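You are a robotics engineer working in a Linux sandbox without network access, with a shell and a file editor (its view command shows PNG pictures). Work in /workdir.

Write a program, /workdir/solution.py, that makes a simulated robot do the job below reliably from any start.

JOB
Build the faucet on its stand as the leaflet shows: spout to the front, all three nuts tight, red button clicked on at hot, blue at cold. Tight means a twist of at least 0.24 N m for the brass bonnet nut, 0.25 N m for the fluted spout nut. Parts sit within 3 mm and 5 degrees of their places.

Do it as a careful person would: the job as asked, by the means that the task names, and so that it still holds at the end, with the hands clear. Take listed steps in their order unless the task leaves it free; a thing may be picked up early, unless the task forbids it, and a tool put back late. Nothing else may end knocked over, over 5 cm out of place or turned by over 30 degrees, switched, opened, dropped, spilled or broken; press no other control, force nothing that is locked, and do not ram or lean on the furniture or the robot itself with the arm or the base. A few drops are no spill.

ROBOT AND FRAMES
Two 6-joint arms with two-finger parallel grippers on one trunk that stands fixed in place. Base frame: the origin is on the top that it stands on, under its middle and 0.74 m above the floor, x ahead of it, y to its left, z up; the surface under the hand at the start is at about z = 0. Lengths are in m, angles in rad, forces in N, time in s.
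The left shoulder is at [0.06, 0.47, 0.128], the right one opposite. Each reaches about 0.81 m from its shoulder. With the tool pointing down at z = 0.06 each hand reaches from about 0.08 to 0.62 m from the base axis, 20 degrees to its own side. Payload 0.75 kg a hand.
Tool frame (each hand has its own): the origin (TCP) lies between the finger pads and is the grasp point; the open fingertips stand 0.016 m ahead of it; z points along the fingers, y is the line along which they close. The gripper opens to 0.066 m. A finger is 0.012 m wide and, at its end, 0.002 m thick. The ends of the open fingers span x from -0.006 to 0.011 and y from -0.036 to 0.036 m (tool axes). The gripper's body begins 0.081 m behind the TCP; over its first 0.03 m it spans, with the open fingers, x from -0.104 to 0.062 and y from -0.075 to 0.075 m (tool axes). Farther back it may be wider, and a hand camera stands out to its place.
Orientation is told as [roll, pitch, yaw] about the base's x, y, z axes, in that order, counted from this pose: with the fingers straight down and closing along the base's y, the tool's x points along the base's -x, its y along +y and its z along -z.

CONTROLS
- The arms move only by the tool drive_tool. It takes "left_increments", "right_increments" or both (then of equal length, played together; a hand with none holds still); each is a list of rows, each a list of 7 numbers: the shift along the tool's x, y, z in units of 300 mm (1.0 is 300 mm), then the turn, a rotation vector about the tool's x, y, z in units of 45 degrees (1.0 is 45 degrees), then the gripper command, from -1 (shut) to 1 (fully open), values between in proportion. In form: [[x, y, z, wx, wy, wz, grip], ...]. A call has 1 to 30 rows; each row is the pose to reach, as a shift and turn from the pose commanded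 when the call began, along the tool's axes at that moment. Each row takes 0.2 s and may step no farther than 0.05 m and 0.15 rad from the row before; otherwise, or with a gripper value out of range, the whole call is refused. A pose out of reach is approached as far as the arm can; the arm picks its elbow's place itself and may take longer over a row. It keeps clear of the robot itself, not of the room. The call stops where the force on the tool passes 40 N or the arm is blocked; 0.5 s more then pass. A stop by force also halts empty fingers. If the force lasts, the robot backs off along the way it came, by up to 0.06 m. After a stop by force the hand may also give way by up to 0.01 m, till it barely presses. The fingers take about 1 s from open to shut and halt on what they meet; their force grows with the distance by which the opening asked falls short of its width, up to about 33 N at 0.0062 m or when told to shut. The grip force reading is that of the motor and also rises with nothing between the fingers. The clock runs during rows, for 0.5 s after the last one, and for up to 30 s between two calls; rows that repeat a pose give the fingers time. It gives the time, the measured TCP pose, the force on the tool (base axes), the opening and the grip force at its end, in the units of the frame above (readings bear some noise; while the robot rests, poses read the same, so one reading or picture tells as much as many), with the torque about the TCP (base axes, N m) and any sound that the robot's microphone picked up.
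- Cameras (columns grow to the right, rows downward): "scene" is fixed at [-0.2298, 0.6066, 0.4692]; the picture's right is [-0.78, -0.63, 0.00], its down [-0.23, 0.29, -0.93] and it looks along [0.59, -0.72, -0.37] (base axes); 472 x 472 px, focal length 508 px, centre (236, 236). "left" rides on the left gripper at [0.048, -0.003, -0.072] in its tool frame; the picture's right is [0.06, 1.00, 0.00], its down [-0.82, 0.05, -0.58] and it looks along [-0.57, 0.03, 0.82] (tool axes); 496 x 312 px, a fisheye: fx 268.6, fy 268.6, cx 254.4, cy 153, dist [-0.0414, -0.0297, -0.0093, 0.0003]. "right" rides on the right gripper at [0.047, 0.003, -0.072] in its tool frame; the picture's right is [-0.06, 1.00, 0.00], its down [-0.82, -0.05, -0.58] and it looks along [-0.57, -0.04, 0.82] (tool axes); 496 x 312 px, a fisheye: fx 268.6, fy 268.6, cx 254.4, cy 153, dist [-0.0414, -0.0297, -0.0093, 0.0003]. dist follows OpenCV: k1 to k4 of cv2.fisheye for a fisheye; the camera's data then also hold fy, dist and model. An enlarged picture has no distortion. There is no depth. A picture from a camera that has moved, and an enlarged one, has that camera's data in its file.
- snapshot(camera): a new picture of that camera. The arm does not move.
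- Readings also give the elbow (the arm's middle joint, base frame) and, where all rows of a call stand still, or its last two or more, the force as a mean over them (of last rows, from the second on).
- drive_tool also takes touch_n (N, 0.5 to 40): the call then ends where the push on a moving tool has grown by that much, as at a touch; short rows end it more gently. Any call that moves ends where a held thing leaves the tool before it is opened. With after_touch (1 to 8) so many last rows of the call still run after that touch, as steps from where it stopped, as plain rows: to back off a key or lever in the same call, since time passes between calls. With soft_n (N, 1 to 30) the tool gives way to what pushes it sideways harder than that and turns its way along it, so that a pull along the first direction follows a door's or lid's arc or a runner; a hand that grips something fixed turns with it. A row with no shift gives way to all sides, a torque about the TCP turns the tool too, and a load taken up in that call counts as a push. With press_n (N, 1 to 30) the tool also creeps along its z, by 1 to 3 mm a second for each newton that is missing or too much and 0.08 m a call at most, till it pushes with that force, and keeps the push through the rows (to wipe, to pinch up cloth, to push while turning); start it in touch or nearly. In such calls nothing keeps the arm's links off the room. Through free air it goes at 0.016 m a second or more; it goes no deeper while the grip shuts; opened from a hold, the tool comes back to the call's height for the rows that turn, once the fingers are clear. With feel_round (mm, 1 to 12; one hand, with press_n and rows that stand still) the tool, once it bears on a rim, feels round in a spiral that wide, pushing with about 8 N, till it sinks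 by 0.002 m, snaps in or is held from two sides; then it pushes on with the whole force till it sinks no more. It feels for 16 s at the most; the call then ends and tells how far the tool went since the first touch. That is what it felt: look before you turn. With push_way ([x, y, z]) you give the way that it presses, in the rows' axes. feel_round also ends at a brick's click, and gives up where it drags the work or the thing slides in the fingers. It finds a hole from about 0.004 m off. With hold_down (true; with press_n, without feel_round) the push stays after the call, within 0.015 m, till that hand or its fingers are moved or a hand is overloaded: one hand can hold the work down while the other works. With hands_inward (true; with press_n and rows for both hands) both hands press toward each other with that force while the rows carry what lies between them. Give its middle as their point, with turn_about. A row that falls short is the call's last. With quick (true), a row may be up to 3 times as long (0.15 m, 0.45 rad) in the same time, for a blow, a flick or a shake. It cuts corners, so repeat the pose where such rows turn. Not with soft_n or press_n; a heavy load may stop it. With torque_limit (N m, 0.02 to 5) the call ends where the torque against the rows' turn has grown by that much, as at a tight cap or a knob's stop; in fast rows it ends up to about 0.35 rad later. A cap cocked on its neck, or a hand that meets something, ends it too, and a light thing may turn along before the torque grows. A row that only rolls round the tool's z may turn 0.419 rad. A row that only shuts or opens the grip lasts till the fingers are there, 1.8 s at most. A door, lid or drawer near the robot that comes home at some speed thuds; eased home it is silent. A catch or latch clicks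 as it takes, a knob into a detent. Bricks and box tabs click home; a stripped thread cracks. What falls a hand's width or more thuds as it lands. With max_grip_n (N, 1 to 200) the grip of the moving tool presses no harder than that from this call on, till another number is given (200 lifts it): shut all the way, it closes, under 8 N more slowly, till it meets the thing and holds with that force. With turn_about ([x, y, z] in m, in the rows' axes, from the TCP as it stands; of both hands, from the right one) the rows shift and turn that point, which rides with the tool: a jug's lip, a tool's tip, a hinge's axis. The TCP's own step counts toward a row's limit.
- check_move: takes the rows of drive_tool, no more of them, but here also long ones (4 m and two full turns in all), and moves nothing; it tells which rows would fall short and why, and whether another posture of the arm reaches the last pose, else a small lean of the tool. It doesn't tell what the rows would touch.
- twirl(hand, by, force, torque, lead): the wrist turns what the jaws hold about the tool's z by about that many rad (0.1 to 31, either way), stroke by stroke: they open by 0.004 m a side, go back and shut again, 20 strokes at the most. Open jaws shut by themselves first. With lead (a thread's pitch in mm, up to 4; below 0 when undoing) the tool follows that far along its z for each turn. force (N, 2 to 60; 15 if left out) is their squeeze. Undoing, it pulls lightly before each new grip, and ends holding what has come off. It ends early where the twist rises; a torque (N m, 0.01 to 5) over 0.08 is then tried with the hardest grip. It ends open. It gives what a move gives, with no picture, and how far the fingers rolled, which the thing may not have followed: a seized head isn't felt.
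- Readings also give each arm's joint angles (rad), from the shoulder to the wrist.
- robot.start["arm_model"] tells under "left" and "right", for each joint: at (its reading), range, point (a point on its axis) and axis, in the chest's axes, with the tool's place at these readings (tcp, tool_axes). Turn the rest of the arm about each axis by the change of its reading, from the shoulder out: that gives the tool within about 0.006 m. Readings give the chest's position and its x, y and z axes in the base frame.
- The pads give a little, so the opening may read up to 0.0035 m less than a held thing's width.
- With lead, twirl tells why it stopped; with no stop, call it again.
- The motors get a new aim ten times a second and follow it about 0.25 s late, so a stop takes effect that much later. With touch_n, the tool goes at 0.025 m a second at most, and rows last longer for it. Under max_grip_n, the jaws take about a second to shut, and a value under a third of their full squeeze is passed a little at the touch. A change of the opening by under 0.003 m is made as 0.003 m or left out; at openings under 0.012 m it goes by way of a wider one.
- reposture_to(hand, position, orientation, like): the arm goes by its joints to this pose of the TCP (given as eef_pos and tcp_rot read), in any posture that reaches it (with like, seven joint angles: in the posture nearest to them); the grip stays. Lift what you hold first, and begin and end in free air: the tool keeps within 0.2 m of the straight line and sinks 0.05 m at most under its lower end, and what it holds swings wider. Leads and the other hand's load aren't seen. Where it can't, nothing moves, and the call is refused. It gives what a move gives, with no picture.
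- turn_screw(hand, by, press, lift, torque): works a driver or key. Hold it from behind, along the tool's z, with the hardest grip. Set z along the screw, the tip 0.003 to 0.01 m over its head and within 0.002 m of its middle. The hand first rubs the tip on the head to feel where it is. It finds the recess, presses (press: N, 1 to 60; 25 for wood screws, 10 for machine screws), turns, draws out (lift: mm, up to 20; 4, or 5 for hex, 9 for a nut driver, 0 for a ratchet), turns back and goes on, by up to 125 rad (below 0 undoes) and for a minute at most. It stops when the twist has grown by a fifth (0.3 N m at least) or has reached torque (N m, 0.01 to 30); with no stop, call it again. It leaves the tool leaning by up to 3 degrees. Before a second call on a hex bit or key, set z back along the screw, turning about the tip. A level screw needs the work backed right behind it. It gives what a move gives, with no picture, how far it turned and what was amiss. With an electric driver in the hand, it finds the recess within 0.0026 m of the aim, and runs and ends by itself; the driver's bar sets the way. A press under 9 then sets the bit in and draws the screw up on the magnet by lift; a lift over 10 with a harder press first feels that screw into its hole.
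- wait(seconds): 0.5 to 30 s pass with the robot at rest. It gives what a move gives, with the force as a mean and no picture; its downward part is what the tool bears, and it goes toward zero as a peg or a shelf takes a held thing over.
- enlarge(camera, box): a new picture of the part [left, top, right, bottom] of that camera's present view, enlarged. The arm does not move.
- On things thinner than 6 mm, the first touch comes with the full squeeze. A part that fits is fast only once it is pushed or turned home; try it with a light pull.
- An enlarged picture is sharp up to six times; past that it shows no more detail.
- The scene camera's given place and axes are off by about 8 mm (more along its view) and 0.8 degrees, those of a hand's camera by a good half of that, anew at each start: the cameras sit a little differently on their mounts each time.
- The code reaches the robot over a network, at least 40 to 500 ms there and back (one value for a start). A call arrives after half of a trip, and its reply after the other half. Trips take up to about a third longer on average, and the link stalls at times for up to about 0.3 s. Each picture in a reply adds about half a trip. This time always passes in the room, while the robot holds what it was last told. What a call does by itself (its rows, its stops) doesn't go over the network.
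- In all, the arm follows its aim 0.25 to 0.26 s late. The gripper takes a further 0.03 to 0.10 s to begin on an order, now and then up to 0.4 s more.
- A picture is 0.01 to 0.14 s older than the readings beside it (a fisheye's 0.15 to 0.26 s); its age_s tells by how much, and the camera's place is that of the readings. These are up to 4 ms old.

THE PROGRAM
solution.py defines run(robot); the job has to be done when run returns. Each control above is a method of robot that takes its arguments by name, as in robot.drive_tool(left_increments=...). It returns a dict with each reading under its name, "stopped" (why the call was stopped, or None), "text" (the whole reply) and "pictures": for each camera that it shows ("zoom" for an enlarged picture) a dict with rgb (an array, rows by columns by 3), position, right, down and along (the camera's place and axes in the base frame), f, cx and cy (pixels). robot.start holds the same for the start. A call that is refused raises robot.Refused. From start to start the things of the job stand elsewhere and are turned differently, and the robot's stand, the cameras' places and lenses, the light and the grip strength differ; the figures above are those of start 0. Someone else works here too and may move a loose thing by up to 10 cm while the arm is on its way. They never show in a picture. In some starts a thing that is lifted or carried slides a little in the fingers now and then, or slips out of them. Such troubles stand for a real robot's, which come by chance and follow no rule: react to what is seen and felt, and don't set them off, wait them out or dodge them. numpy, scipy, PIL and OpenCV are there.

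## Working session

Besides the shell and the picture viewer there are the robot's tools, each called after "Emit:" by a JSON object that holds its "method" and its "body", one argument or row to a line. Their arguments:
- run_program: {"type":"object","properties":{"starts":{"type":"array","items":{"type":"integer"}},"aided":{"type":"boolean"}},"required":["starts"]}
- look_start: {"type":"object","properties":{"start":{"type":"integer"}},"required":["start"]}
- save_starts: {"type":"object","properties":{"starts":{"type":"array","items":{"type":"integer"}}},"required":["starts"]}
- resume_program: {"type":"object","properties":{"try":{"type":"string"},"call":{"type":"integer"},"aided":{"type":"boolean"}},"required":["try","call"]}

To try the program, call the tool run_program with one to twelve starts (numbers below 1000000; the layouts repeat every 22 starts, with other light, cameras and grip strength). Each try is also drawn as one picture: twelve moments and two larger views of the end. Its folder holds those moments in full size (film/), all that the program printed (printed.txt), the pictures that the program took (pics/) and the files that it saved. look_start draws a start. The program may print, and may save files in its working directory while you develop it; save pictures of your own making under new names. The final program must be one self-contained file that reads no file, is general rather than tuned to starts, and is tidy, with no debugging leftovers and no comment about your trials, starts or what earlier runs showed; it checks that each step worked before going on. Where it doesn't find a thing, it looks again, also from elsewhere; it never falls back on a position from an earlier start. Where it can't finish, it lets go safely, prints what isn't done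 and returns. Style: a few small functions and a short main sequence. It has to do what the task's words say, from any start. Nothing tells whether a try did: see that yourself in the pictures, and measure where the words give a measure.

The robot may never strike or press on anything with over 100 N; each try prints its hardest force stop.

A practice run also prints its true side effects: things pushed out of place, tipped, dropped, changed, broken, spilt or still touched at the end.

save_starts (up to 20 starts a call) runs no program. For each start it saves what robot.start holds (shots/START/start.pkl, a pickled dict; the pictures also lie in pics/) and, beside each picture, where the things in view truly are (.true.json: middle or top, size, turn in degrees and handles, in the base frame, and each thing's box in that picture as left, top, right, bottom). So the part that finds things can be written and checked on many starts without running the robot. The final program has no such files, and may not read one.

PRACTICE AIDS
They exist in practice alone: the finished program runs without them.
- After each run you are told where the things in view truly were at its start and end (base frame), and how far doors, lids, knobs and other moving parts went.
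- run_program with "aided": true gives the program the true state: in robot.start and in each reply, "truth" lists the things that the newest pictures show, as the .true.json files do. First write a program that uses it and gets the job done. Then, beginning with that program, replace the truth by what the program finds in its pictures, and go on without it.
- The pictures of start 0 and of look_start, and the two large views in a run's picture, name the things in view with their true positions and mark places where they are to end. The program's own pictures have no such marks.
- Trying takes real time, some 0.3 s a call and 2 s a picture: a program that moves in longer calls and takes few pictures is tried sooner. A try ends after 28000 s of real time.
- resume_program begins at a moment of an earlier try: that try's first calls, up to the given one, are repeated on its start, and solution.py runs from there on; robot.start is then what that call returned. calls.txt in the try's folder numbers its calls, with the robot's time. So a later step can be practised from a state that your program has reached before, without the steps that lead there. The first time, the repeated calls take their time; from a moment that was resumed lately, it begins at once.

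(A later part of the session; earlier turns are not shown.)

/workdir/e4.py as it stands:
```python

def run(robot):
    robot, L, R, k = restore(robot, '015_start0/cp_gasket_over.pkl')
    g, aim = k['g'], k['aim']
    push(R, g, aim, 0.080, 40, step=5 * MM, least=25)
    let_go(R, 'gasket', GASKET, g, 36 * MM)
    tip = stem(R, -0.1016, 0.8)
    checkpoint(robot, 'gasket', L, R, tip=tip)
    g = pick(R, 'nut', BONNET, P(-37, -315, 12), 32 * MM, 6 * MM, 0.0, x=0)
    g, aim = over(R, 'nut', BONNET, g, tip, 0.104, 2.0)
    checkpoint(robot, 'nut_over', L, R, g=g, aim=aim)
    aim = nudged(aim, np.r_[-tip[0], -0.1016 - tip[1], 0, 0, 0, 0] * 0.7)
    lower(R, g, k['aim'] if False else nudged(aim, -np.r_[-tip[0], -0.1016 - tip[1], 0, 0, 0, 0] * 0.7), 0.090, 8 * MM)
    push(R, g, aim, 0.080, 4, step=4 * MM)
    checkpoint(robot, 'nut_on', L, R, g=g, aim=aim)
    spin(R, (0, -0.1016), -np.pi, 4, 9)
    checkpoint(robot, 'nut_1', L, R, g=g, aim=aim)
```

Emit:
{"method": "resume_program", "body": {
  "try": "015_start0",
  "call": 141,
  "aided": true
}}

```text
start 0: the program ran to its end; ended at 244 s after 55 calls; force stops 0; side effects: tf bonnet1 is still touched; picture: runs/016_start0/film.png
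truly, at the start (base frame, m): chrome deck plate middle [0.409, -0.08, 0.019], turned -90.0 degrees; valve cartridge middle [0.246, 0.115, 0.047], turned -90.0 degrees; fiber gasket middle [0.246, 0.172, 0.022], turned -90.0 degrees; chrome dome middle [0.316, 0.128, 0.031], turned -90.0 degrees; cross handle middle [0.329, 0.218, 0.022], turned -90.0 degrees; spout seal ring middle [0.44, -0.325, 0.022], turned -90.0 degrees; valve cartridge middle [0.246, -0.275, 0.047], turned -90.0 degrees; fiber gasket middle [0.246, -0.332, 0.022], turned -90.0 degrees; chrome dome middle [0.316, -0.288, 0.031], turned -90.0 degrees; cross handle middle [0.329, -0.378, 0.022], turned -90.0 degrees; spout seal ring middle [0.44, -0.395, 0.022], turned -90.0 degrees; swing spout middle [0.439, 0.169, 0.045], turned -180.0 degrees; spray diverter middle [0.384, -0.33, 0.03], turned -90.0 degrees; brass bonnet nut middle [0.252, 0.246, 0.023], turned -22.0 degrees; red index button middle [0.382, 0.185, 0.019], turned -90.0 degrees; brass bonnet nut middle [0.252, -0.395, 0.023], turned -90.0 degrees
truly, at the end (base frame, m): chrome deck plate middle [0.287, -0.079, 0.049], turned -90.0 degrees; valve cartridge middle [0.246, 0.115, 0.047], turned -90.0 degrees; fiber gasket middle [0.246, 0.172, 0.022], turned -90.0 degrees; chrome dome middle [0.316, 0.128, 0.031], turned -90.0 degrees; cross handle middle [0.329, 0.218, 0.022], turned -90.0 degrees; spout seal ring middle [0.44, -0.325, 0.022], turned -90.0 degrees; valve cartridge middle [0.288, -0.181, 0.087], turned -44.0 degrees; fiber gasket middle [0.289, -0.181, 0.08], turned -44.0 degrees; chrome dome middle [0.316, -0.288, 0.031], turned -90.0 degrees; cross handle middle [0.329, -0.378, 0.022], turned -90.0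 degrees; spout seal ring middle [0.44, -0.395, 0.022], turned -90.0 degrees; swing spout middle [0.439, 0.169, 0.045], turned -180.0 degrees; spray diverter middle [0.384, -0.33, 0.03], turned -90.0 degrees; brass bonnet nut middle [0.252, 0.246, 0.023], turned -22.0 degrees; red index button middle [0.382, 0.185, 0.019], turned -90.0 degrees; brass bonnet nut middle [0.288, -0.182, 0.08], turned -156.0 degrees
```

```bash
cd /workdir; ./lg
```

```text
/workdir/runs/016_start0
 F 0 part [1.79 -99.34 120.88] tilt [-0.26 -0.05] F [1.2 0.4 9.4] w 0.0237 
 F 4 part [2.23 -99.21 119.64] tilt [-0.38 -0.18] F [1. 1.8 16.9] w 0.0237 
 F 8 part [2.21 -99.08 118.75] tilt [-0.29 -0.26] F [1.1 1. 18.6] w 0.0237 
 F 12 part [1.85 -99.25 114.53] tilt [-0.03 0.05] F [2.3 1.6 18.6] w 0.0237 
 F 12 part [1.94 -99.67 110.05] tilt [0.04 0.14] F [1.9 2.2 18.3] w 0.0237 
 F 12 part [1.76 -99.49 106.36] tilt [0.08 0.19] F [1.9 0.4 18.4] w 0.0237 
 F 12 part [1.77 -99.79 102.26] tilt [0.08 0.19] F [2.4 2.8 17.8] w 0.0237 
 F 12 part [1.6 -100.15 97.18] tilt [0.06 0.36] F [1.8 0.2 18.4] w 0.0237 
 F 12 part [1.42 -100.02 92.96] tilt [0.07 0.2 ] F [2.7 2.5 17.9] w 0.0237 
 F 12 part [1.54 -100.23 88.46] tilt [0.06 0.21] F [2.2 1.9 18.3] w 0.0237 
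 F 12 part [1.36 -100.34 84.26] tilt [0.06 0.22] F [2.4 2.1 17.9] w 0.0237 
 F 12 part [1.56 -100.51 81. ] tilt [0.12 0.47] F [0.8 0.5 23.2] w 0.0237 
 F 12 part [1.82 -100.73 78.17] tilt [-0.05 0.46] F [0.5 -0.3 22.6] w 0.0237 
 F 12 part [1.93 -100.77 77.24] tilt [-0.07 0.26] F [0.9 1.7 26.8] w 0.0237 
gasket set [0.75 -100.46 78.58] share 0.69 ('gasket', array([1., -100., 80.]), 'z', [0.078, 0.082], 'yaw', -44.0, 'tilt', 2)
stem tip [1.35 -99.96 122. ] share 0.64 [-0.01 0.84]
CHECKPOINT gasket 164
nut at [-37.2 -315.42 11.54] share 0.43 score 0.27
 grasp miss [0.34 -0.68 0.17 -0.26 -0.28 0.08]
 shut: width 0.0311 grip 32.9 moved [0.4 -0.27 -0.22 -0.23 -0.19 0.1 ]
 grip [0.02 -0.42 21.61]
 held [-1.31 -0.26 1.96 0.17 -1.05 0.24] share 0.43 score 0.28 width 0.0311
 held [-1.08 -0.23 1.89 0.06 1.33 0.21] share 0.51 score 0.29 width 0.0311
 approach 1 [-0.17 -0.06 1.59 0.45 0.22 0.04]
CHECKPOINT nut_over 178
 aim z 99.0 part [1.67 -100.15 98.89] tilt [-0.3 0.35] F [1.3 1.3 5.4] w 0.0311 
 aim z 91.0 part [1.58 -100.47 90.69] tilt [-0.26 0.39] F [0.9 1.1 4.7] w 0.0311 
 aim z 90.0 part [1.69 -99.98 89.7 ] tilt [-0.26 0.39] F [0.4 1. 3.9] w 0.0311 
 F 0 part [1.36 -100.55 85.96] tilt [-0.39 0.27] F [2.8 2.5 3.7] w 0.0311 
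 F 0 part [1.2 -100.55 82.45] tilt [-0.26 0.02] F [0.6 2.8 4.6] w 0.0311 
 F 0 part [0.92 -100.62 78.69] tilt [-0.03 0.2 ] F [2.7 0.8 4. ] w 0.0311 
 F 0 part [0.84 -100.83 74.58] tilt [-0.04 0.21] F [2.7 0.7 3.6] w 0.0311 
 F 0 part [1.43 -101.08 70.37] tilt [-0.2 0.27] F [3.1 2.5 8.7] w 0.0311 
 F 0 part [1.47 -101.12 70.24] tilt [-0.3 0.09] F [3.6 2.9 18. ] w 0.0311 
CHECKPOINT nut_on 187
 spin -20 [1.13 -101.42 91.61] F [-1.6 -1.9 9.6] M [-0.15 0.41 0.01] lead6 -1 q6 -0.76 w 0.0311 
 spin -40 [0.96 -101.82 91.61] F [-2.8 -5.6 9.9] M [0.36 -0.2 0.03] lead6 0 q6 -0.41 w 0.0311 
 spin -60 [0.72 -102.22 91.32] F [-2.7 -4.6 8.7] M [0.18 -0.16 0.05] lead6 -2 q6 -0.07 w 0.0311 
 spin -80 [0.33 -102.38 91.25] F [-0.3 1.6 11.5] M [-0.29 -0.12 0.09] lead6 4 q6 0.27 w 0.0311 
 spin -100 [-0.12 -102.38 91.15] F [1.6 3.2 15.5] M [-0.19 -0.03 0.01] lead6 0 q6 0.62 w 0.0311 
 spin -120 [-0.43 -102.17 90.97] F [1. 1.2 15.5] M [0.24 -0.13 0. ] lead6 -4 q6 0.97 w 0.0311 
 spin -140 [-0.74 -101.96 91.05] F [1.7 0.7 16.3] M [0.11 0.2 0.03] lead6 -3 q6 1.31 w 0.0311 
 spin -160 [-1.12 -101.74 90.85] F [1.4 -0.9 15.2] M [0.14 0.08 0.1 ] lead6 -2 q6 1.66 w 0.0311 
 spin -180 [-1.2 -101.36 90.71] F [-0.3 1.1 16.2] M [0.02 -0.13 0.11] lead6 1 q6 2.01 w 0.0311 
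CHECKPOINT nut_1 196
```

```bash
cd /workdir && ls && wc -l src/*.py dev.py ex.py e4.py && cat mk.sh lg && cat src/a_geometry.py
```

```text
D.pkl
__pycache__
ba.py
ba2.py
base.py
dev.py
e1.py
e2.py
e3.py
e4.py
ex.py
kin.py
km.pkl
km.py
km2.py
lg
lib.py
mk.sh
mont.py
ov.py
ovl.py
pics
plot.py
runs
shots
side.py
solution.py
src
st.py
start0
v
  241 src/a_geometry.py
   85 src/b_shapes.py
  220 src/c_hand.py
   54 dev.py
  169 ex.py
   17 e4.py
  786 total
#!/bin/bash
# usage: mk.sh experiment.py
cd /workdir; cat src/[a-z]_*.py > lib.py; cat lib.py dev.py "$@" > solution.py; python3 -m py_compile solution.py
#!/bin/bash
d=$(ls -d /workdir/runs/${1:-*}* | tail -1); echo $d; sed 's/  */ /g; s/\[ /[/g' $d/dev.log | cut -c1-${2:-220}
import cv2
import numpy as np
from scipy.ndimage import gaussian_filter1d
from scipy.spatial.transform import Rotation

cv2.setNumThreads(1)
MM = 0.001
UP = np.array([0.0, 0.0, 1.0])


class Trouble(Exception):
    """A step did not work out."""


# ---------------------------------------------------------------- poses

def turn(vector):
    return cv2.Rodrigues(np.asarray(vector, float))[0]


def pose(position=(0, 0, 0), rotation=np.eye(3)):
    matrix = np.eye(4)
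    matrix[:3, :3], matrix[:3, 3] = rotation, position
    return matrix


def nudged(matrix, step):
    """The pose shifted by step[:3] and turned by step[3:] about its own origin."""
    return pose(matrix[:3, 3] + step[:3], turn(step[3:]) @ matrix[:3, :3])


def gap(a, b):
    """The step that nudges pose a into pose b."""
    return np.r_[b[:3, 3] - a[:3, 3], Rotation.from_matrix(b[:3, :3] @ a[:3, :3].T).as_rotvec()]


def raised(matrix, height):
    return pose(matrix[:3, 3] + height * UP, matrix[:3, :3])


def placed(matrix, points):
    return points @ matrix[:3, :3].T + matrix[:3, 3]


def pointing(yaw, lean=0.0):
    """Tool axes with the camera facing along yaw and the fingers leaning out that way."""
    return turn(yaw * UP) @ turn([0, -lean, 0]) @ np.diag([-1.0, 1.0, -1.0])


def invert(matrix):
    return pose(-matrix[:3, 3] @ matrix[:3, :3], matrix[:3, :3].T)


def spread(*deviations):
    """A covariance from standard deviations."""
    return np.diag(np.hstack(deviations) ** 2.0)


def unit(vectors):
    return vectors / (np.linalg.norm(vectors, axis=-1, keepdims=True) + 1e-12)


def slopes(function, size, step=1e-5):
    """Value and Jacobian of a vector function at zero."""
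    value = function(np.zeros(size))
    return value, np.stack([(function(e * step) - value) / step for e in np.eye(size)], -1)


# ---------------------------------------------------------------- pictures

def camera_pose(picture):
    axes = np.array([picture['right'], picture['down'], picture['along']]).T
    return pose(picture['position'], Rotation.from_matrix(axes).as_matrix())


class View:
    """An undistorted picture with its camera's pose in the kit's frame."""

    def __init__(self, picture, camera, fingers=()):
        self.rgb = picture['rgb'].astype(np.float32)
        self.f, self.centre = picture['f'], np.array([picture['cx'], picture['cy']]) - 0.5
        self.camera, self.grains = camera, {}
        self.clear = np.zeros(self.rgb.shape[:2], np.uint8)
        self.clear[3:-3, 3:-3] = 1
        for corners in fingers:
            hull = cv2.convexHull(self.pixels(corners, np.eye(4)).round().astype(np.int32))
            cv2.fillConvexPoly(self.clear, hull, 0)

    @property
    def eye(self):
        return self.camera[:3, 3]

    def pixels(self, points, camera=None):
        camera = self.camera if camera is None else camera
        local = (points - camera[:3, 3]) @ camera[:3, :3]
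        return np.clip(self.centre + self.f * local[..., :2] / np.maximum(local[..., 2:], 1e-4), -2e4, 2e4)

    def colours(self, pixels):
        return cv2.remap(self.rgb, pixels.astype(np.float32), None, cv2.INTER_LINEAR, borderMode=cv2.BORDER_REPLICATE)

    def shows(self, pixels):
        x, y = np.clip(pixels.round().astype(int), 0, np.array(self.clear.shape[::-1]) - 1).T
        return self.clear[y, x].T > 0

    def trace(self, points, along, camera=None):
        """An outline's pixels and its normals there."""
        at = self.pixels(points, camera)
        run = unit(self.pixels(points + 1e-5 * along, camera) - at)
        return at, run[..., ::-1] * [-1, 1]

    def grain(self, blur):
        """How clearly an edge runs through each pixel, as a vector at twice its normal's angle."""
        if blur not in self.grains:
            smooth = cv2.GaussianBlur(self.rgb, None, 0.7)
            dx, dy = (cv2.Sobel(smooth, -1, *order, scale=1 / 8) for order in ((1, 0), (0, 1)))
            grain = np.dstack([(dx * dx - dy * dy).sum(2), 2 * (dx * dy).sum(2)]) * self.clear[..., None]
            grain /= (dx * dx + dy * dy).sum(2, keepdims=True) + 40
            self.grains[blur] = cv2.GaussianBlur(grain, None, blur)
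        return self.grains[blur]

    def agreement(self, points, along, shifts, blur):
        """For each shift of an outline, how well it runs along the picture's edges (up to 1)."""
        _, normal = self.trace(points + shifts.mean(0), along)
        pixels = self.pixels(points + shifts[:, None]).astype(np.float32)
        grain = cv2.remap(self.grain(blur), pixels, None, cv2.INTER_LINEAR)
        return np.einsum('snk,nk->s', grain, np.c_[normal[:, 0] ** 2 - normal[:, 1] ** 2, 2 * normal.prod(1)]) / len(points)

    def edges(self, at, normal, tint, reach):
        """How far along each normal the strongest edge lies, and its strength.

        An outline runs anticlockwise round what it bounds; tint weighs the colours so that this is
        the brighter side, or is zero where any change of colour will do.
        """
        offsets = np.arange(-np.ceil(reach.max()) - 2, np.ceil(reach.max()) + 2.1, 0.5)
        across = at[:, None] + offsets[:, None] * normal[:, None]
        change = -2 * gaussian_filter1d(self.colours(across), 1.6, axis=1, order=1)
        score = np.where(tint.any(1)[:, None], (change * tint[:, None]).sum(2), np.linalg.norm(change, axis=2))
        peaks = (score >= np.roll(score, 1, 1)) & (score > np.roll(score, -1, 1)) & (abs(offsets) <= reach[:, None])
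        merit = np.where(peaks & self.shows(across), score * np.exp(-(offsets / reach[:, None]) ** 2), 0)
        best, rows = np.clip(merit.argmax(1), 1, len(offsets) - 2), np.arange(len(at))
        before, peak, after = (score[rows, best + k] for k in (-1, 0, 1))
        offset = offsets[best] + np.clip(0.25 * (before - after) / np.minimum(before - 2 * peak + after, -1e-6), -0.5, 0.5)
        return offset, np.where(merit[rows, best] > 0, peak, 0)


def fit(view, outline, camera_at, doubt, step=None, farthest=45):
    """Lays an outline onto the view's edges.

    camera_at(step) is the camera's pose in the outline's frame, and doubt the covariance of step.
    Gives the step, the information that the edges hold about it, and the share of them that fit.
    """
    prior, step = np.linalg.inv(doubt), np.zeros(len(doubt)) if step is None else step
    for narrowing in (1, 1, 0.6, 0.35, 0.2, 0.1, 0.05, 0):
        camera = camera_at(step)
        lines = outline(camera[:3, 3])
        seen = view.shows(view.pixels(lines[0], camera))
        if seen.sum() < 15:
            return 0 * step, 0 * doubt, 0.0
        points, along, tint = (column[seen] for column in lines)
        at, normal = view.trace(points, along, camera)
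        _, jacobian = slopes(lambda more: (view.pixels(points, camera_at(step + more)) * normal).sum(1), len(step))
        reach = 2 + np.minimum(3 * np.sqrt(((jacobian @ doubt) * jacobian).sum(1)), farthest) * narrowing
        offset, strength = view.edges(at, normal, tint, reach)
        more = 0 * step
        for _ in range(8):
            trust = 3 * (strength > 7) / (1 + (3 * (jacobian @ more - offset) / reach) ** 2) ** 2
            information = (jacobian.T * trust) @ jacobian
            more = np.linalg.solve(information + prior, (jacobian.T * trust) @ offset - prior @ step)
        step = step + more
    return step, information, np.mean((strength > 7) & (abs(offset) < 0.8))


def segments(corners, spacing):
    """Points and direction along each stretch of a broken line."""
    for a, b in zip(corners, corners[1:]):
        count = int(np.linalg.norm(b - a) / spacing) + 1
        yield a + (np.arange(count)[:, None] + 0.5) / count * (b - a), unit(b - a)


def joined(lines):
    """Points, directions and tints of several lines as one outline."""
    return [np.vstack([np.broadcast_to(line[k], line[0].shape) for line in lines]).astype(float) for k in range(3)]


# ---------------------------------------------------------------- the board and the stand
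# The kit's frame: origin on the bench under the middle of the stand, x to the back, y toward HOT.

BOARD_TOP, STAND_TOP = 12 * MM, 42.5 * MM
BOARD = np.array([-87.4, 177.3, -350, 350]) * MM
STAND = np.array([-55.05, 55.05, -150.1, 150.1]) * MM
STAND_BEVEL = 2.5 * MM
LABELS = ((np.array([-51.7, -33.3, 76.5, 126.8]) * MM, STAND_TOP, (1, -1, 0)),
          (np.array([-51.7, -33.3, -126.8, -76.5]) * MM, STAND_TOP, (-1, 0, 1)),
          (np.array([-87.3, -63.5, -325.5, -205.2]) * MM, BOARD_TOP, (-0.3, 0.3, 1)))


def sides(rectangle, height):
    """Points, direction and outward normal of each side of a level rectangle."""
    x0, x1, y0, y1 = rectangle
    corners = np.c_[[x0, x1, x1, x0, x0], [y0, y0, y1, y1, y0], [height] * 5]
    return [(points, along, np.cross(along, UP)) for points, along in segments(corners, 4 * MM)]


def kit_outline(eye):
    """The edges of board, stand and labels as seen from the eye: points, directions and tints."""
    lines = []
    for points, along, out in sides(BOARD, BOARD_TOP):
        lines.append((points * [1, 1, (eye - points[0]) @ out < 0], along, (1, 0, -1)))
    for points, along, out in sides(STAND, STAND_TOP):
        beyond, above = (eye - points[0]) @ out, eye[2] - STAND_TOP
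        if beyond < 0:
            lines.append((points + STAND_BEVEL * (unit(out * above - UP * beyond) - out - UP), along, (-1, 0, 1)))
    lines += [(points, along, tint) for rectangle, height, tint in LABELS for points, along, _ in sides(rectangle, height)]
    return joined(lines)


def overhead(view, xs, ys, height):
    """The picture laid out on a level plane, and where it shows that plane."""
    pixels = view.pixels(np.stack(np.broadcast_arrays(xs[:, None], ys[None], height), -1))
    return view.colours(pixels), view.shows(pixels)


def find_kit(view):
    """The kit's rough pose in the frame of the view's camera pose, by the look of the stand; or None."""
    cell = 4 * MM
    xs, ys = np.arange(0, 0.7, cell), np.arange(-0.5, 0.5, cell)
    rgb, shown = overhead(view, xs, ys, STAND_TOP)
    chroma = np.dstack([rgb[..., 0] - rgb[..., 2], rgb[..., 0] - rgb[..., 1]]) / (rgb.sum(2, keepdims=True) + 30)
    chroma = (chroma * shown[..., None]).astype(np.float32)
    grid = np.stack(np.meshgrid(*[np.arange(-45, 46) * cell] * 2, indexing='ij'), -1)
    best = (0.45, None)
    for yaw in np.radians(np.arange(-180, 180, 4)):
        x, y = (grid @ turn(yaw * UP)[:2, :2]).transpose(2, 0, 1)
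        pattern = np.zeros((*x.shape, 2), np.float32)
        for (x0, x1, y0, y1), colour in ((BOARD * 2, (-0.15, -0.08)), (BOARD, (0.2, 0.08)), (STAND, (0, 0)),
                                         (LABELS[0][0], (0.3, 0.3)), (LABELS[1][0], (-0.3, -0.1))):
            pattern[(x0 < x) & (x < x1) & (y0 < y) & (y < y1)] = colour
        _, score, _, (column, row) = cv2.minMaxLoc(cv2.matchTemplate(chroma, pattern, cv2.TM_CCOEFF_NORMED))
        if score > best[0]:
            best = (score, pose((xs[row + 45], ys[column + 45], 0), turn(yaw * UP)))
    return best[1]
```

```bash
cd /workdir && cat src/b_shapes.py src/c_hand.py
```

```text
# ---------------------------------------------------------------- the parts' shapes

class Solid:
    """A solid of revolution. Its profile (r, z in mm) runs outward, up, and back in; frame places its axis."""

    def __init__(self, *profile, frame=np.eye(4), plain=()):
        self.profile, self.frame, self.plain = np.array(profile) * MM, frame, plain
        run = unit(np.roll(self.profile, -1, 0) - self.profile)
        self.normals = run[:, ::-1] * [1, -1]
        self.sharp = (run * np.roll(run, 1, 0)).sum(1) < 0.82
        self.section = np.zeros((400, 200), np.uint8)
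        cv2.fillPoly(self.section, [(np.array(profile) * 4).round().astype(np.int32) + [0, 1]], 1)
        self.section[:, 1:] = cv2.erode(self.section, np.ones((3, 3), np.uint8))[:, 1:]

    def holds(self, points):
        x, y, z = np.moveaxis(placed(invert(self.frame), points) * (4 / MM), -1, 0)
        return self.section[np.clip(z + 1.5, 0, 399).astype(int), np.minimum(np.hypot(x, y) + 0.5, 199).astype(int)] > 0

    def lines(self, eye, spacing):
        """Its rims and flanks as seen from the eye."""
        eye = placed(invert(self.frame), eye)
        bearing, distance, lines = np.arctan2(eye[1], eye[0]), np.hypot(*eye[:2]), []
        for k, (r, z) in enumerate(self.profile):
            if r == 0 or k in self.plain:
                continue
            angles = np.linspace(0, 2 * np.pi, int(2 * np.pi * r / spacing), endpoint=False)
            out = np.c_[np.cos(angles), np.sin(angles), 0 * angles]
            before, after = (nr * (out @ eye - r) + nz * (eye[2] - z) > 0 for nr, nz in self.normals[[k - 1, k]])
            out = out[(before != after) | (before & self.sharp[k])]
            lines.append((out * r + z * UP, np.cross(UP, out)))
            (nr, nz), (r1, z1) = self.normals[k], self.profile[(k + 1) % len(self.profile)]
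            cosine = (r - nz * (eye[2] - z) / nr) / distance if nr > 0.05 else 1
            for angle in (bearing + sign * np.arccos(cosine) for sign in (1, -1) if abs(cosine) < 1):
                out = np.array([np.cos(angle), np.sin(angle), 0])
                lines += segments([out * r + z * UP, out * r1 + z1 * UP], spacing)
        return [(placed(self.frame, points), along @ self.frame[:3, :3].T, 0) for points, along in lines]


class Shape:
    """Solids and broken lines (mm), with the origin in the middle of the part's foot."""

    def __init__(self, *solids, wires=()):
        self.solids, self.wires = solids, [np.array(wire) * MM for wire in wires]

    def outline(self, eye, spacing=1.2 * MM):
        lines = [(points, along, 0) for wire in self.wires for points, along in segments(wire, spacing)]
        lines = joined(lines + [line for solid in self.solids for line in solid.lines(eye, spacing)])
        rays = lines[0][:, None] + unit(eye - lines[0])[:, None] * np.geomspace(0.7 * MM, 60 * MM, 24)[:, None]
        hidden = np.any([solid.holds(rays).any(1) for solid in self.solids], 0)
        return [column[~hidden] for column in lines]


def hexagon(flats, height):
    angles = np.radians(np.arange(0, 361, 60))
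    return np.c_[np.cos(angles), np.sin(angles), 0 * angles] * flats / np.sqrt(3) + height * UP


def arm_of_cross(k):
    frame = pose(11 * MM * UP, turn(k * np.pi / 2 * UP) @ turn([0, np.pi / 2, 0]))
    return Solid((0, 9), (4, 10), (3.5, 19), (6, 25), (6, 28), (3.5, 31), (0, 31), frame=frame)


def stadium(length, width, height):
    angles = np.radians(np.r_[0:181:15, 180:361:15, 0])
    ends = np.r_[[1] * 13, [-1] * 13, 1] * (length - width) / 2
    return np.c_[width / 2 * np.cos(angles), ends + width / 2 * np.sin(angles), 0 * angles + height]


PLATE = Shape(*(Solid((13.7, 11.5), (20, 11.5), (20, 14), (13.7, 14), frame=pose((0, y * 0.1016, 0)), plain=(1, 2)) for y in (-1, 0, 1)))
SIDE_POST = Shape(Solid((0, 0), (13, 0), (13, 28.5), (12, 31.5), (9.7, 31.5), (9.7, 2), (0, 2)))
MIDDLE_POST = Shape(Solid((0, 0), (13, 0), (13, 73.7), (12, 76.7), (7.4, 76.7), (7.4, 52), (0, 52)))
STEM = Shape(Solid((0, 0), (4, 0), (4, 17), (3, 20), (0, 20), plain=(1,)))
CARTRIDGE = Shape(Solid((0, 0), (9, 0), (9, 23), (12, 23), (12, 27), (4, 27), (4, 67), (3, 70), (0, 70)))
GASKET = Shape(Solid((4.6, 0), (12.5, 0), (12.5, 2.5), (4.6, 2.5)))
BONNET = Shape(Solid((13, 0), (16, 0), (16, 20), (14.4, 22), (4.7, 22), (4.7, 18.5), (13, 18.5), plain=(0, 1, 2, 3)),
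               wires=[hexagon(32, 0), hexagon(32, 20), hexagon(29.2, 22), *zip(hexagon(32, 0)[1:], hexagon(32, 20)[1:])])
DOME = Shape(Solid((21, 0), (25.3, 0), (25.3, 2), (24, 4), (23.6, 24), (22.5, 30), (19.5, 35), (13, 37.5), (5, 38), (5, 36.5), (13, 35), (20, 28)))
HANDLE = Shape(Solid((4.3, 0), (10.5, 0), (10.5, 18), (8.8, 20), (4.3, 20)), *map(arm_of_cross, range(4)))
RING = Shape(Solid((13.5, 0), (19.5, 0), (19.5, 3.3), (18.8, 4), (13.5, 4)))
DIVERTER = Shape(Solid((0, 0), (6.5, 0), (6.5, 9), (4, 9), (4, 18), (6.5, 18), (6.5, 35), (5.5, 36), (0, 36)))
CAP = Shape(Solid((0, 0), (19.5, 0), (19.5, 22), (17.5, 24), (12, 27), (0, 28)))
BUTTON = Shape(Solid((0, 0), (10, 0), (10, 8.5), (10.4, 9), (9.6, 11.7), (0, 13.5)))
SPOUT = Shape(Solid((13.5, 0), (19.5, 0), (19.5, 40), (17.7, 42), (13.5, 42)))


# ---------------------------------------------------------------- the arms

JOINTS = [0, 1, 3, 4, 5, 6]
OPEN = 66 * MM
TIP = 16 * MM
STIFFNESS = np.array([200, 200, 320, 90, 70, 14.0])
# One finger, from its pad's face outward (tool axes): as two convex pieces, and the edge of its tip.
FINGER = np.array([[[-3.8, -0.4, 16.8], [7.6, -0.4, 16.8], [-3.8, 2.8, 16.8], [7.6, 2.8, 16.8],
                    [-11, -0.4, -25], [19, -0.4, -25], [-11, 22, -25], [19, 22, -25]],
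                   [[-11, 2, -20], [19, 2, -20], [-11, 22, -20], [19, 22, -20],
                    [-14, 2, -58], [19, 2, -58], [-14, 50, -50], [19, 50, -45]]]) * MM
FINGERTIP = np.array([[7, 0, 16.3], [-3.2, 0, 16.3], [-6.7, 0, -5]]) * MM


class Chain:
    """An arm's kinematics as the motors tell them, in the base frame."""

    def __init__(self, start, side):
        model, chest = start['arm_model'][side], pose(start['chest position'], np.array(start['chest axes']).T)
        self.zero, self.range = np.array(model['at'])[JOINTS], np.array(model['range'])[JOINTS]
        self.points = placed(chest, np.array(model['point'])[JOINTS])
        self.axes = unit(np.array(model['axis'])[JOINTS] @ chest[:3, :3].T)
        self.tool = chest @ pose(model['tcp'], Rotation.from_matrix(np.array(model['tool_axes']).T).as_matrix())

    def forward(self, angles):
        """The tool's pose and the Jacobian."""
        moved, points, axes = np.eye(4), [], []
        for point, axis, angle in zip(self.points, self.axes, angles - self.zero):
            points.append(placed(moved, point))
            axes.append(moved[:3, :3] @ axis)
            rotation = turn(axis * angle)
            moved = moved @ pose(point - rotation @ point, rotation)
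        tool = moved @ self.tool
        return tool, np.vstack([np.cross(axes, tool[:3, 3] - np.array(points)).T, np.transpose(axes)])

    def inverse(self, goal, angles, forward=None):
        """Joint angles for a pose, or None where it is out of reach."""
        for _ in range(40):
            tool, jacobian = (forward or self.forward)(angles)
            miss = gap(tool, goal)
            if abs(miss).max() < 2e-5:
                return angles
            step = np.linalg.solve(jacobian.T @ jacobian + 1e-6 * np.eye(6), jacobian.T @ miss)
            angles = np.clip(angles + step * min(1, 0.4 / abs(step).max()), *self.range.T)
        return None


class Hand:
    """An arm with its gripper and camera. It works in the kit's frame and learns its own errors.

    The errors are: joint offsets (0-5), sag (6-7), the camera's mount (8-13), the base's place (14-17)
    and a rest (18-23) that holds only near where it was seen.
    """

    REST = np.array([0.7, 0.7, 0.7, 2, 2, 1.5]) * MM

    def __init__(self, robot, side):
        self.robot, self.side, self.chain = robot, side, Chain(robot.start, side)
        self.seat = self.mount = invert(self.chain.tool) @ camera_pose(robot.start['pictures'][side])
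        self.lens = robot.start['pictures'][side]
        self.kit = np.eye(4)
        self.errors = np.zeros(24)
        self.doubt = spread(0.03, 0.015, 0.015, 0.05, 0.02, 0.05, 0.03, 0.03, [0.004] * 3, [0.006] * 3,
                            0.03, 0.03, 0.002, 0.08, self.REST)
        self.angles = self.order = self.chain.zero
        self.bias, self.play = np.array([[0, -3, -1, 0, 0, 0], [3, 15, 7, 2, 3, 4]]) / 1000
        self.opening = OPEN
        self.note(robot.start)

    # ---- where the hand is

    def camera(self, errors=None, angles=None):
        errors, angles = self.errors if errors is None else errors, self.angles if angles is None else angles
        forearm = 0.3 * np.cos(angles[1] + angles[2] - 1.37)
        sag = np.array([0, errors[6] * (0.306 * np.sin(angles[1] + 0.196) + forearm - 0.45), errors[7] * (forearm - 0.3), 0, 0, 0])
        tool = pose(errors[14:17], turn(errors[17] * UP)) @ invert(self.kit) @ self.chain.forward(angles + errors[:6] + sag)[0]
        return nudged(tool, errors[18:]) @ nudged(self.mount, errors[8:14])

    def true_forward(self, angles):
        axes = turn(self.errors[17] * UP) @ self.kit[:3, :3].T
        return self.camera(angles=angles) @ invert(self.seat), np.kron(np.eye(2), axes) @ self.chain.forward(angles)[1]

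    @property
    def tool(self):
        return self.true_forward(self.angles)[0]

    def angles_for(self, goal, near=None):
        return self.chain.inverse(goal, self.angles if near is None else near, self.true_forward)

    def note(self, reply):
        """Takes in the readings of a reply."""
        self.reply, side = reply, self.side
        self.width, self.force = reply[side + '_width'], np.array(reply[side + '_wrist_force'])
        rotation = Rotation.from_euler('xyz', reply[side + '_tcp_rot']).as_matrix() @ pointing(0)
        self.arrive(pose(reply[side + '_eef_pos'], rotation), np.array(reply[side + '_joint angles'])[JOINTS])

    def arrive(self, tool, near):
        """Follows the hand to a read pose; the farther it went, the less of the local rest holds."""
        angles = self.chain.inverse(tool, near)
        angles = near if angles is None else angles
        keep = np.ones(24)
        keep[18:] = np.exp(-np.linalg.norm((angles - self.angles) * [1, 1, 0.6, 1, 0.6, 0.3]) / 0.6)
        self.errors = self.errors * keep
        self.doubt = self.doubt * np.outer(keep, keep) + np.diag(np.r_[np.zeros(18), self.REST ** 2] * (1 - keep ** 2))
        self.angles = angles

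    # ---- seeing

    def fingers(self):
        """The fingers' pieces in the camera's frame."""
        to_camera = invert(self.seat)
        return [placed(to_camera, (piece + [0, self.width / 2, 0]) * [1, sign, 1]) for piece in FINGER for sign in (1, -1)]

    def picture(self, box):
        picture = self.robot.enlarge(camera=self.side, box=[float(edge) for edge in box])['pictures']['zoom']
        self.arrive(camera_pose(picture) @ invert(self.mount), self.angles)
        return View(picture, self.camera(), self.fingers())

    def close_up(self, point, radius):
        """An enlarged picture of a ball round the point."""
        camera, lens = self.camera(), self.lens
        local = (point - camera[:3, 3]) @ camera[:3, :3]
        matrix = np.array([[lens['f'], 0, lens['cx']], [0, lens['fy'], lens['cy']], [0, 0, 1]])
        middle = cv2.fisheye.projectPoints(local[None, None], np.zeros(3), np.zeros(3), matrix, np.array(lens['dist']))[0][0, 0]
        half, size = lens['f'] * radius / np.linalg.norm(local), np.array(lens['rgb'].shape[1::-1])
        middle = np.clip(middle, 5, size - 5)
        return self.picture([*np.maximum(middle - half, 0), *np.minimum(middle + half, size)])

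    def locate(self, view=None):
        """Finds where the hand truly is from the kit's edges in a wide picture, which it returns."""
        view = view or self.picture([60, 0, 450, 220])
        _, jacobian = slopes(lambda more: gap(view.camera, self.camera(self.errors + more)), 24)
        for widening in (1, 9, 50):
            rest = spread([0.2 * MM] * 3, [0.001] * 3) * widening
            doubt = jacobian @ self.doubt @ jacobian.T * widening + rest
            step, information, view.share = fit(view, kit_outline, lambda more: nudged(view.camera, more), doubt)
            if view.share > 0.4:
                break
        else:
            return view
        self.doubt[18:, 18:] += rest
        doubt = jacobian @ self.doubt @ jacobian.T
        gain = self.doubt @ jacobian.T @ np.linalg.inv(doubt)
        self.doubt = self.doubt - gain @ (doubt - np.linalg.inv(np.linalg.inv(doubt) + information)) @ gain.T
        view.camera, self.innov = nudged(view.camera, step), step
        for _ in range(3):
            self.errors = self.errors + gain @ gap(self.camera(), view.camera)
        return view

    def find_fingertips(self):
        """Finds how the camera sits from where it sees the open fingertips; tells whether it saw them well."""
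        view, guess = self.picture([120, 20, 390, 290]), nudged(self.mount, self.errors[8:14])
        view.clear[3:-3, 3:-3] = 1
        tips = [(FINGERTIP[::sign] + [0, self.width / 2, 0]) * [1, sign, 1] for sign in (1, -1)]
        outline = joined([(points, along, -0.6) for tip in tips for points, along in segments(tip, 0.5 * MM)])
        step, _, view.share = fit(view, lambda eye: outline, lambda more: nudged(guess, more), spread([2.5 * MM] * 3, 0.001, 0.001, 0.007))
        self.innov = step
        if view.share > 0.75:
            self.seat = nudged(guess, step)
        return view

    # ---- moving

    def send(self, orders, **options):
        """Drives through joint orders; tells whether nothing stopped it."""
        for first in range(0, len(orders), 30):
            start, batch = invert(self.chain.forward(self.order)[0]), orders[first:first + 30]
            steps = [gap(np.eye(4), start @ self.chain.forward(order)[0]) for order in batch]
            rows = [[*map(float, step / ([0.3] * 3 + [np.pi / 4] * 3)), 2 * self.opening / OPEN - 1] for step in steps]
            self.note(self.robot.drive_tool(**{self.side + '_increments': rows}, **options))
            self.order = batch[-1]
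            if self.reply['stopped']:
                self.guess_order()
                return False
        return True

    def guess_order(self):
        """After a call that chose its own end: the pose now commanded, told by the motors' pull."""
        tool, jacobian = self.chain.forward(self.angles)
        moment = self.reply[self.side + '_moment'] - np.cross(0.2 * tool[:3, 2], self.force)
        self.order = self.angles + self.bias - jacobian.T @ np.r_[self.force, moment] / STIFFNESS

    def follow(self, path, rest=1, free=True, **options):
        """Goes through joint angles, leading each joint by its play in the way that it turns."""
        orders, last, lead = [], self.angles, self.order - self.angles
        way, run = np.zeros(6), np.zeros(6)
        for angles in path:
            turning = abs(angles - last) > 5e-4
            run = np.where(turning & (np.sign(angles - last) != way), 0, run) + turning * abs(angles - last)
            way = np.where(turning, np.sign(angles - last), way)
            lead = np.where(turning, self.bias + way * self.play, lead)
            last = np.where(turning, angles, last)
            orders.append(np.clip(last + lead, *self.chain.range.T))
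        done = self.send(orders + orders[-1:] * rest, **options)
        if done and free:
            excess = (self.order - self.angles - lead) * (run > 0.008)
            self.bias, self.play = self.bias + 0.5 * excess, np.clip(self.play + 0.15 * excess * way, 0.001, 0.03)
        return done

    def path(self, goals, pace):
        """Joint angles along straight lines through the poses."""
        start, path = self.tool, [self.angles]
        for goal in goals:
            step = gap(start, goal)
            count = int(max(np.linalg.norm(step[:3]) / pace, np.linalg.norm(step[3:]) / 0.11)) + 1
            for k in range(count):
                path.append(self.angles_for(nudged(start, step * (k + 1) / count), path[-1]))
                if path[-1] is None:
                    raise Trouble('a place is out of reach')
            start = goal
        return path[1:]

    def move(self, *goals, pace=30 * MM, **options):
        return self.follow(self.path(goals, pace), **options)

    def jaws(self, opening, force=200):
        self.opening = opening
        return self.send([self.order], max_grip_n=force)
```

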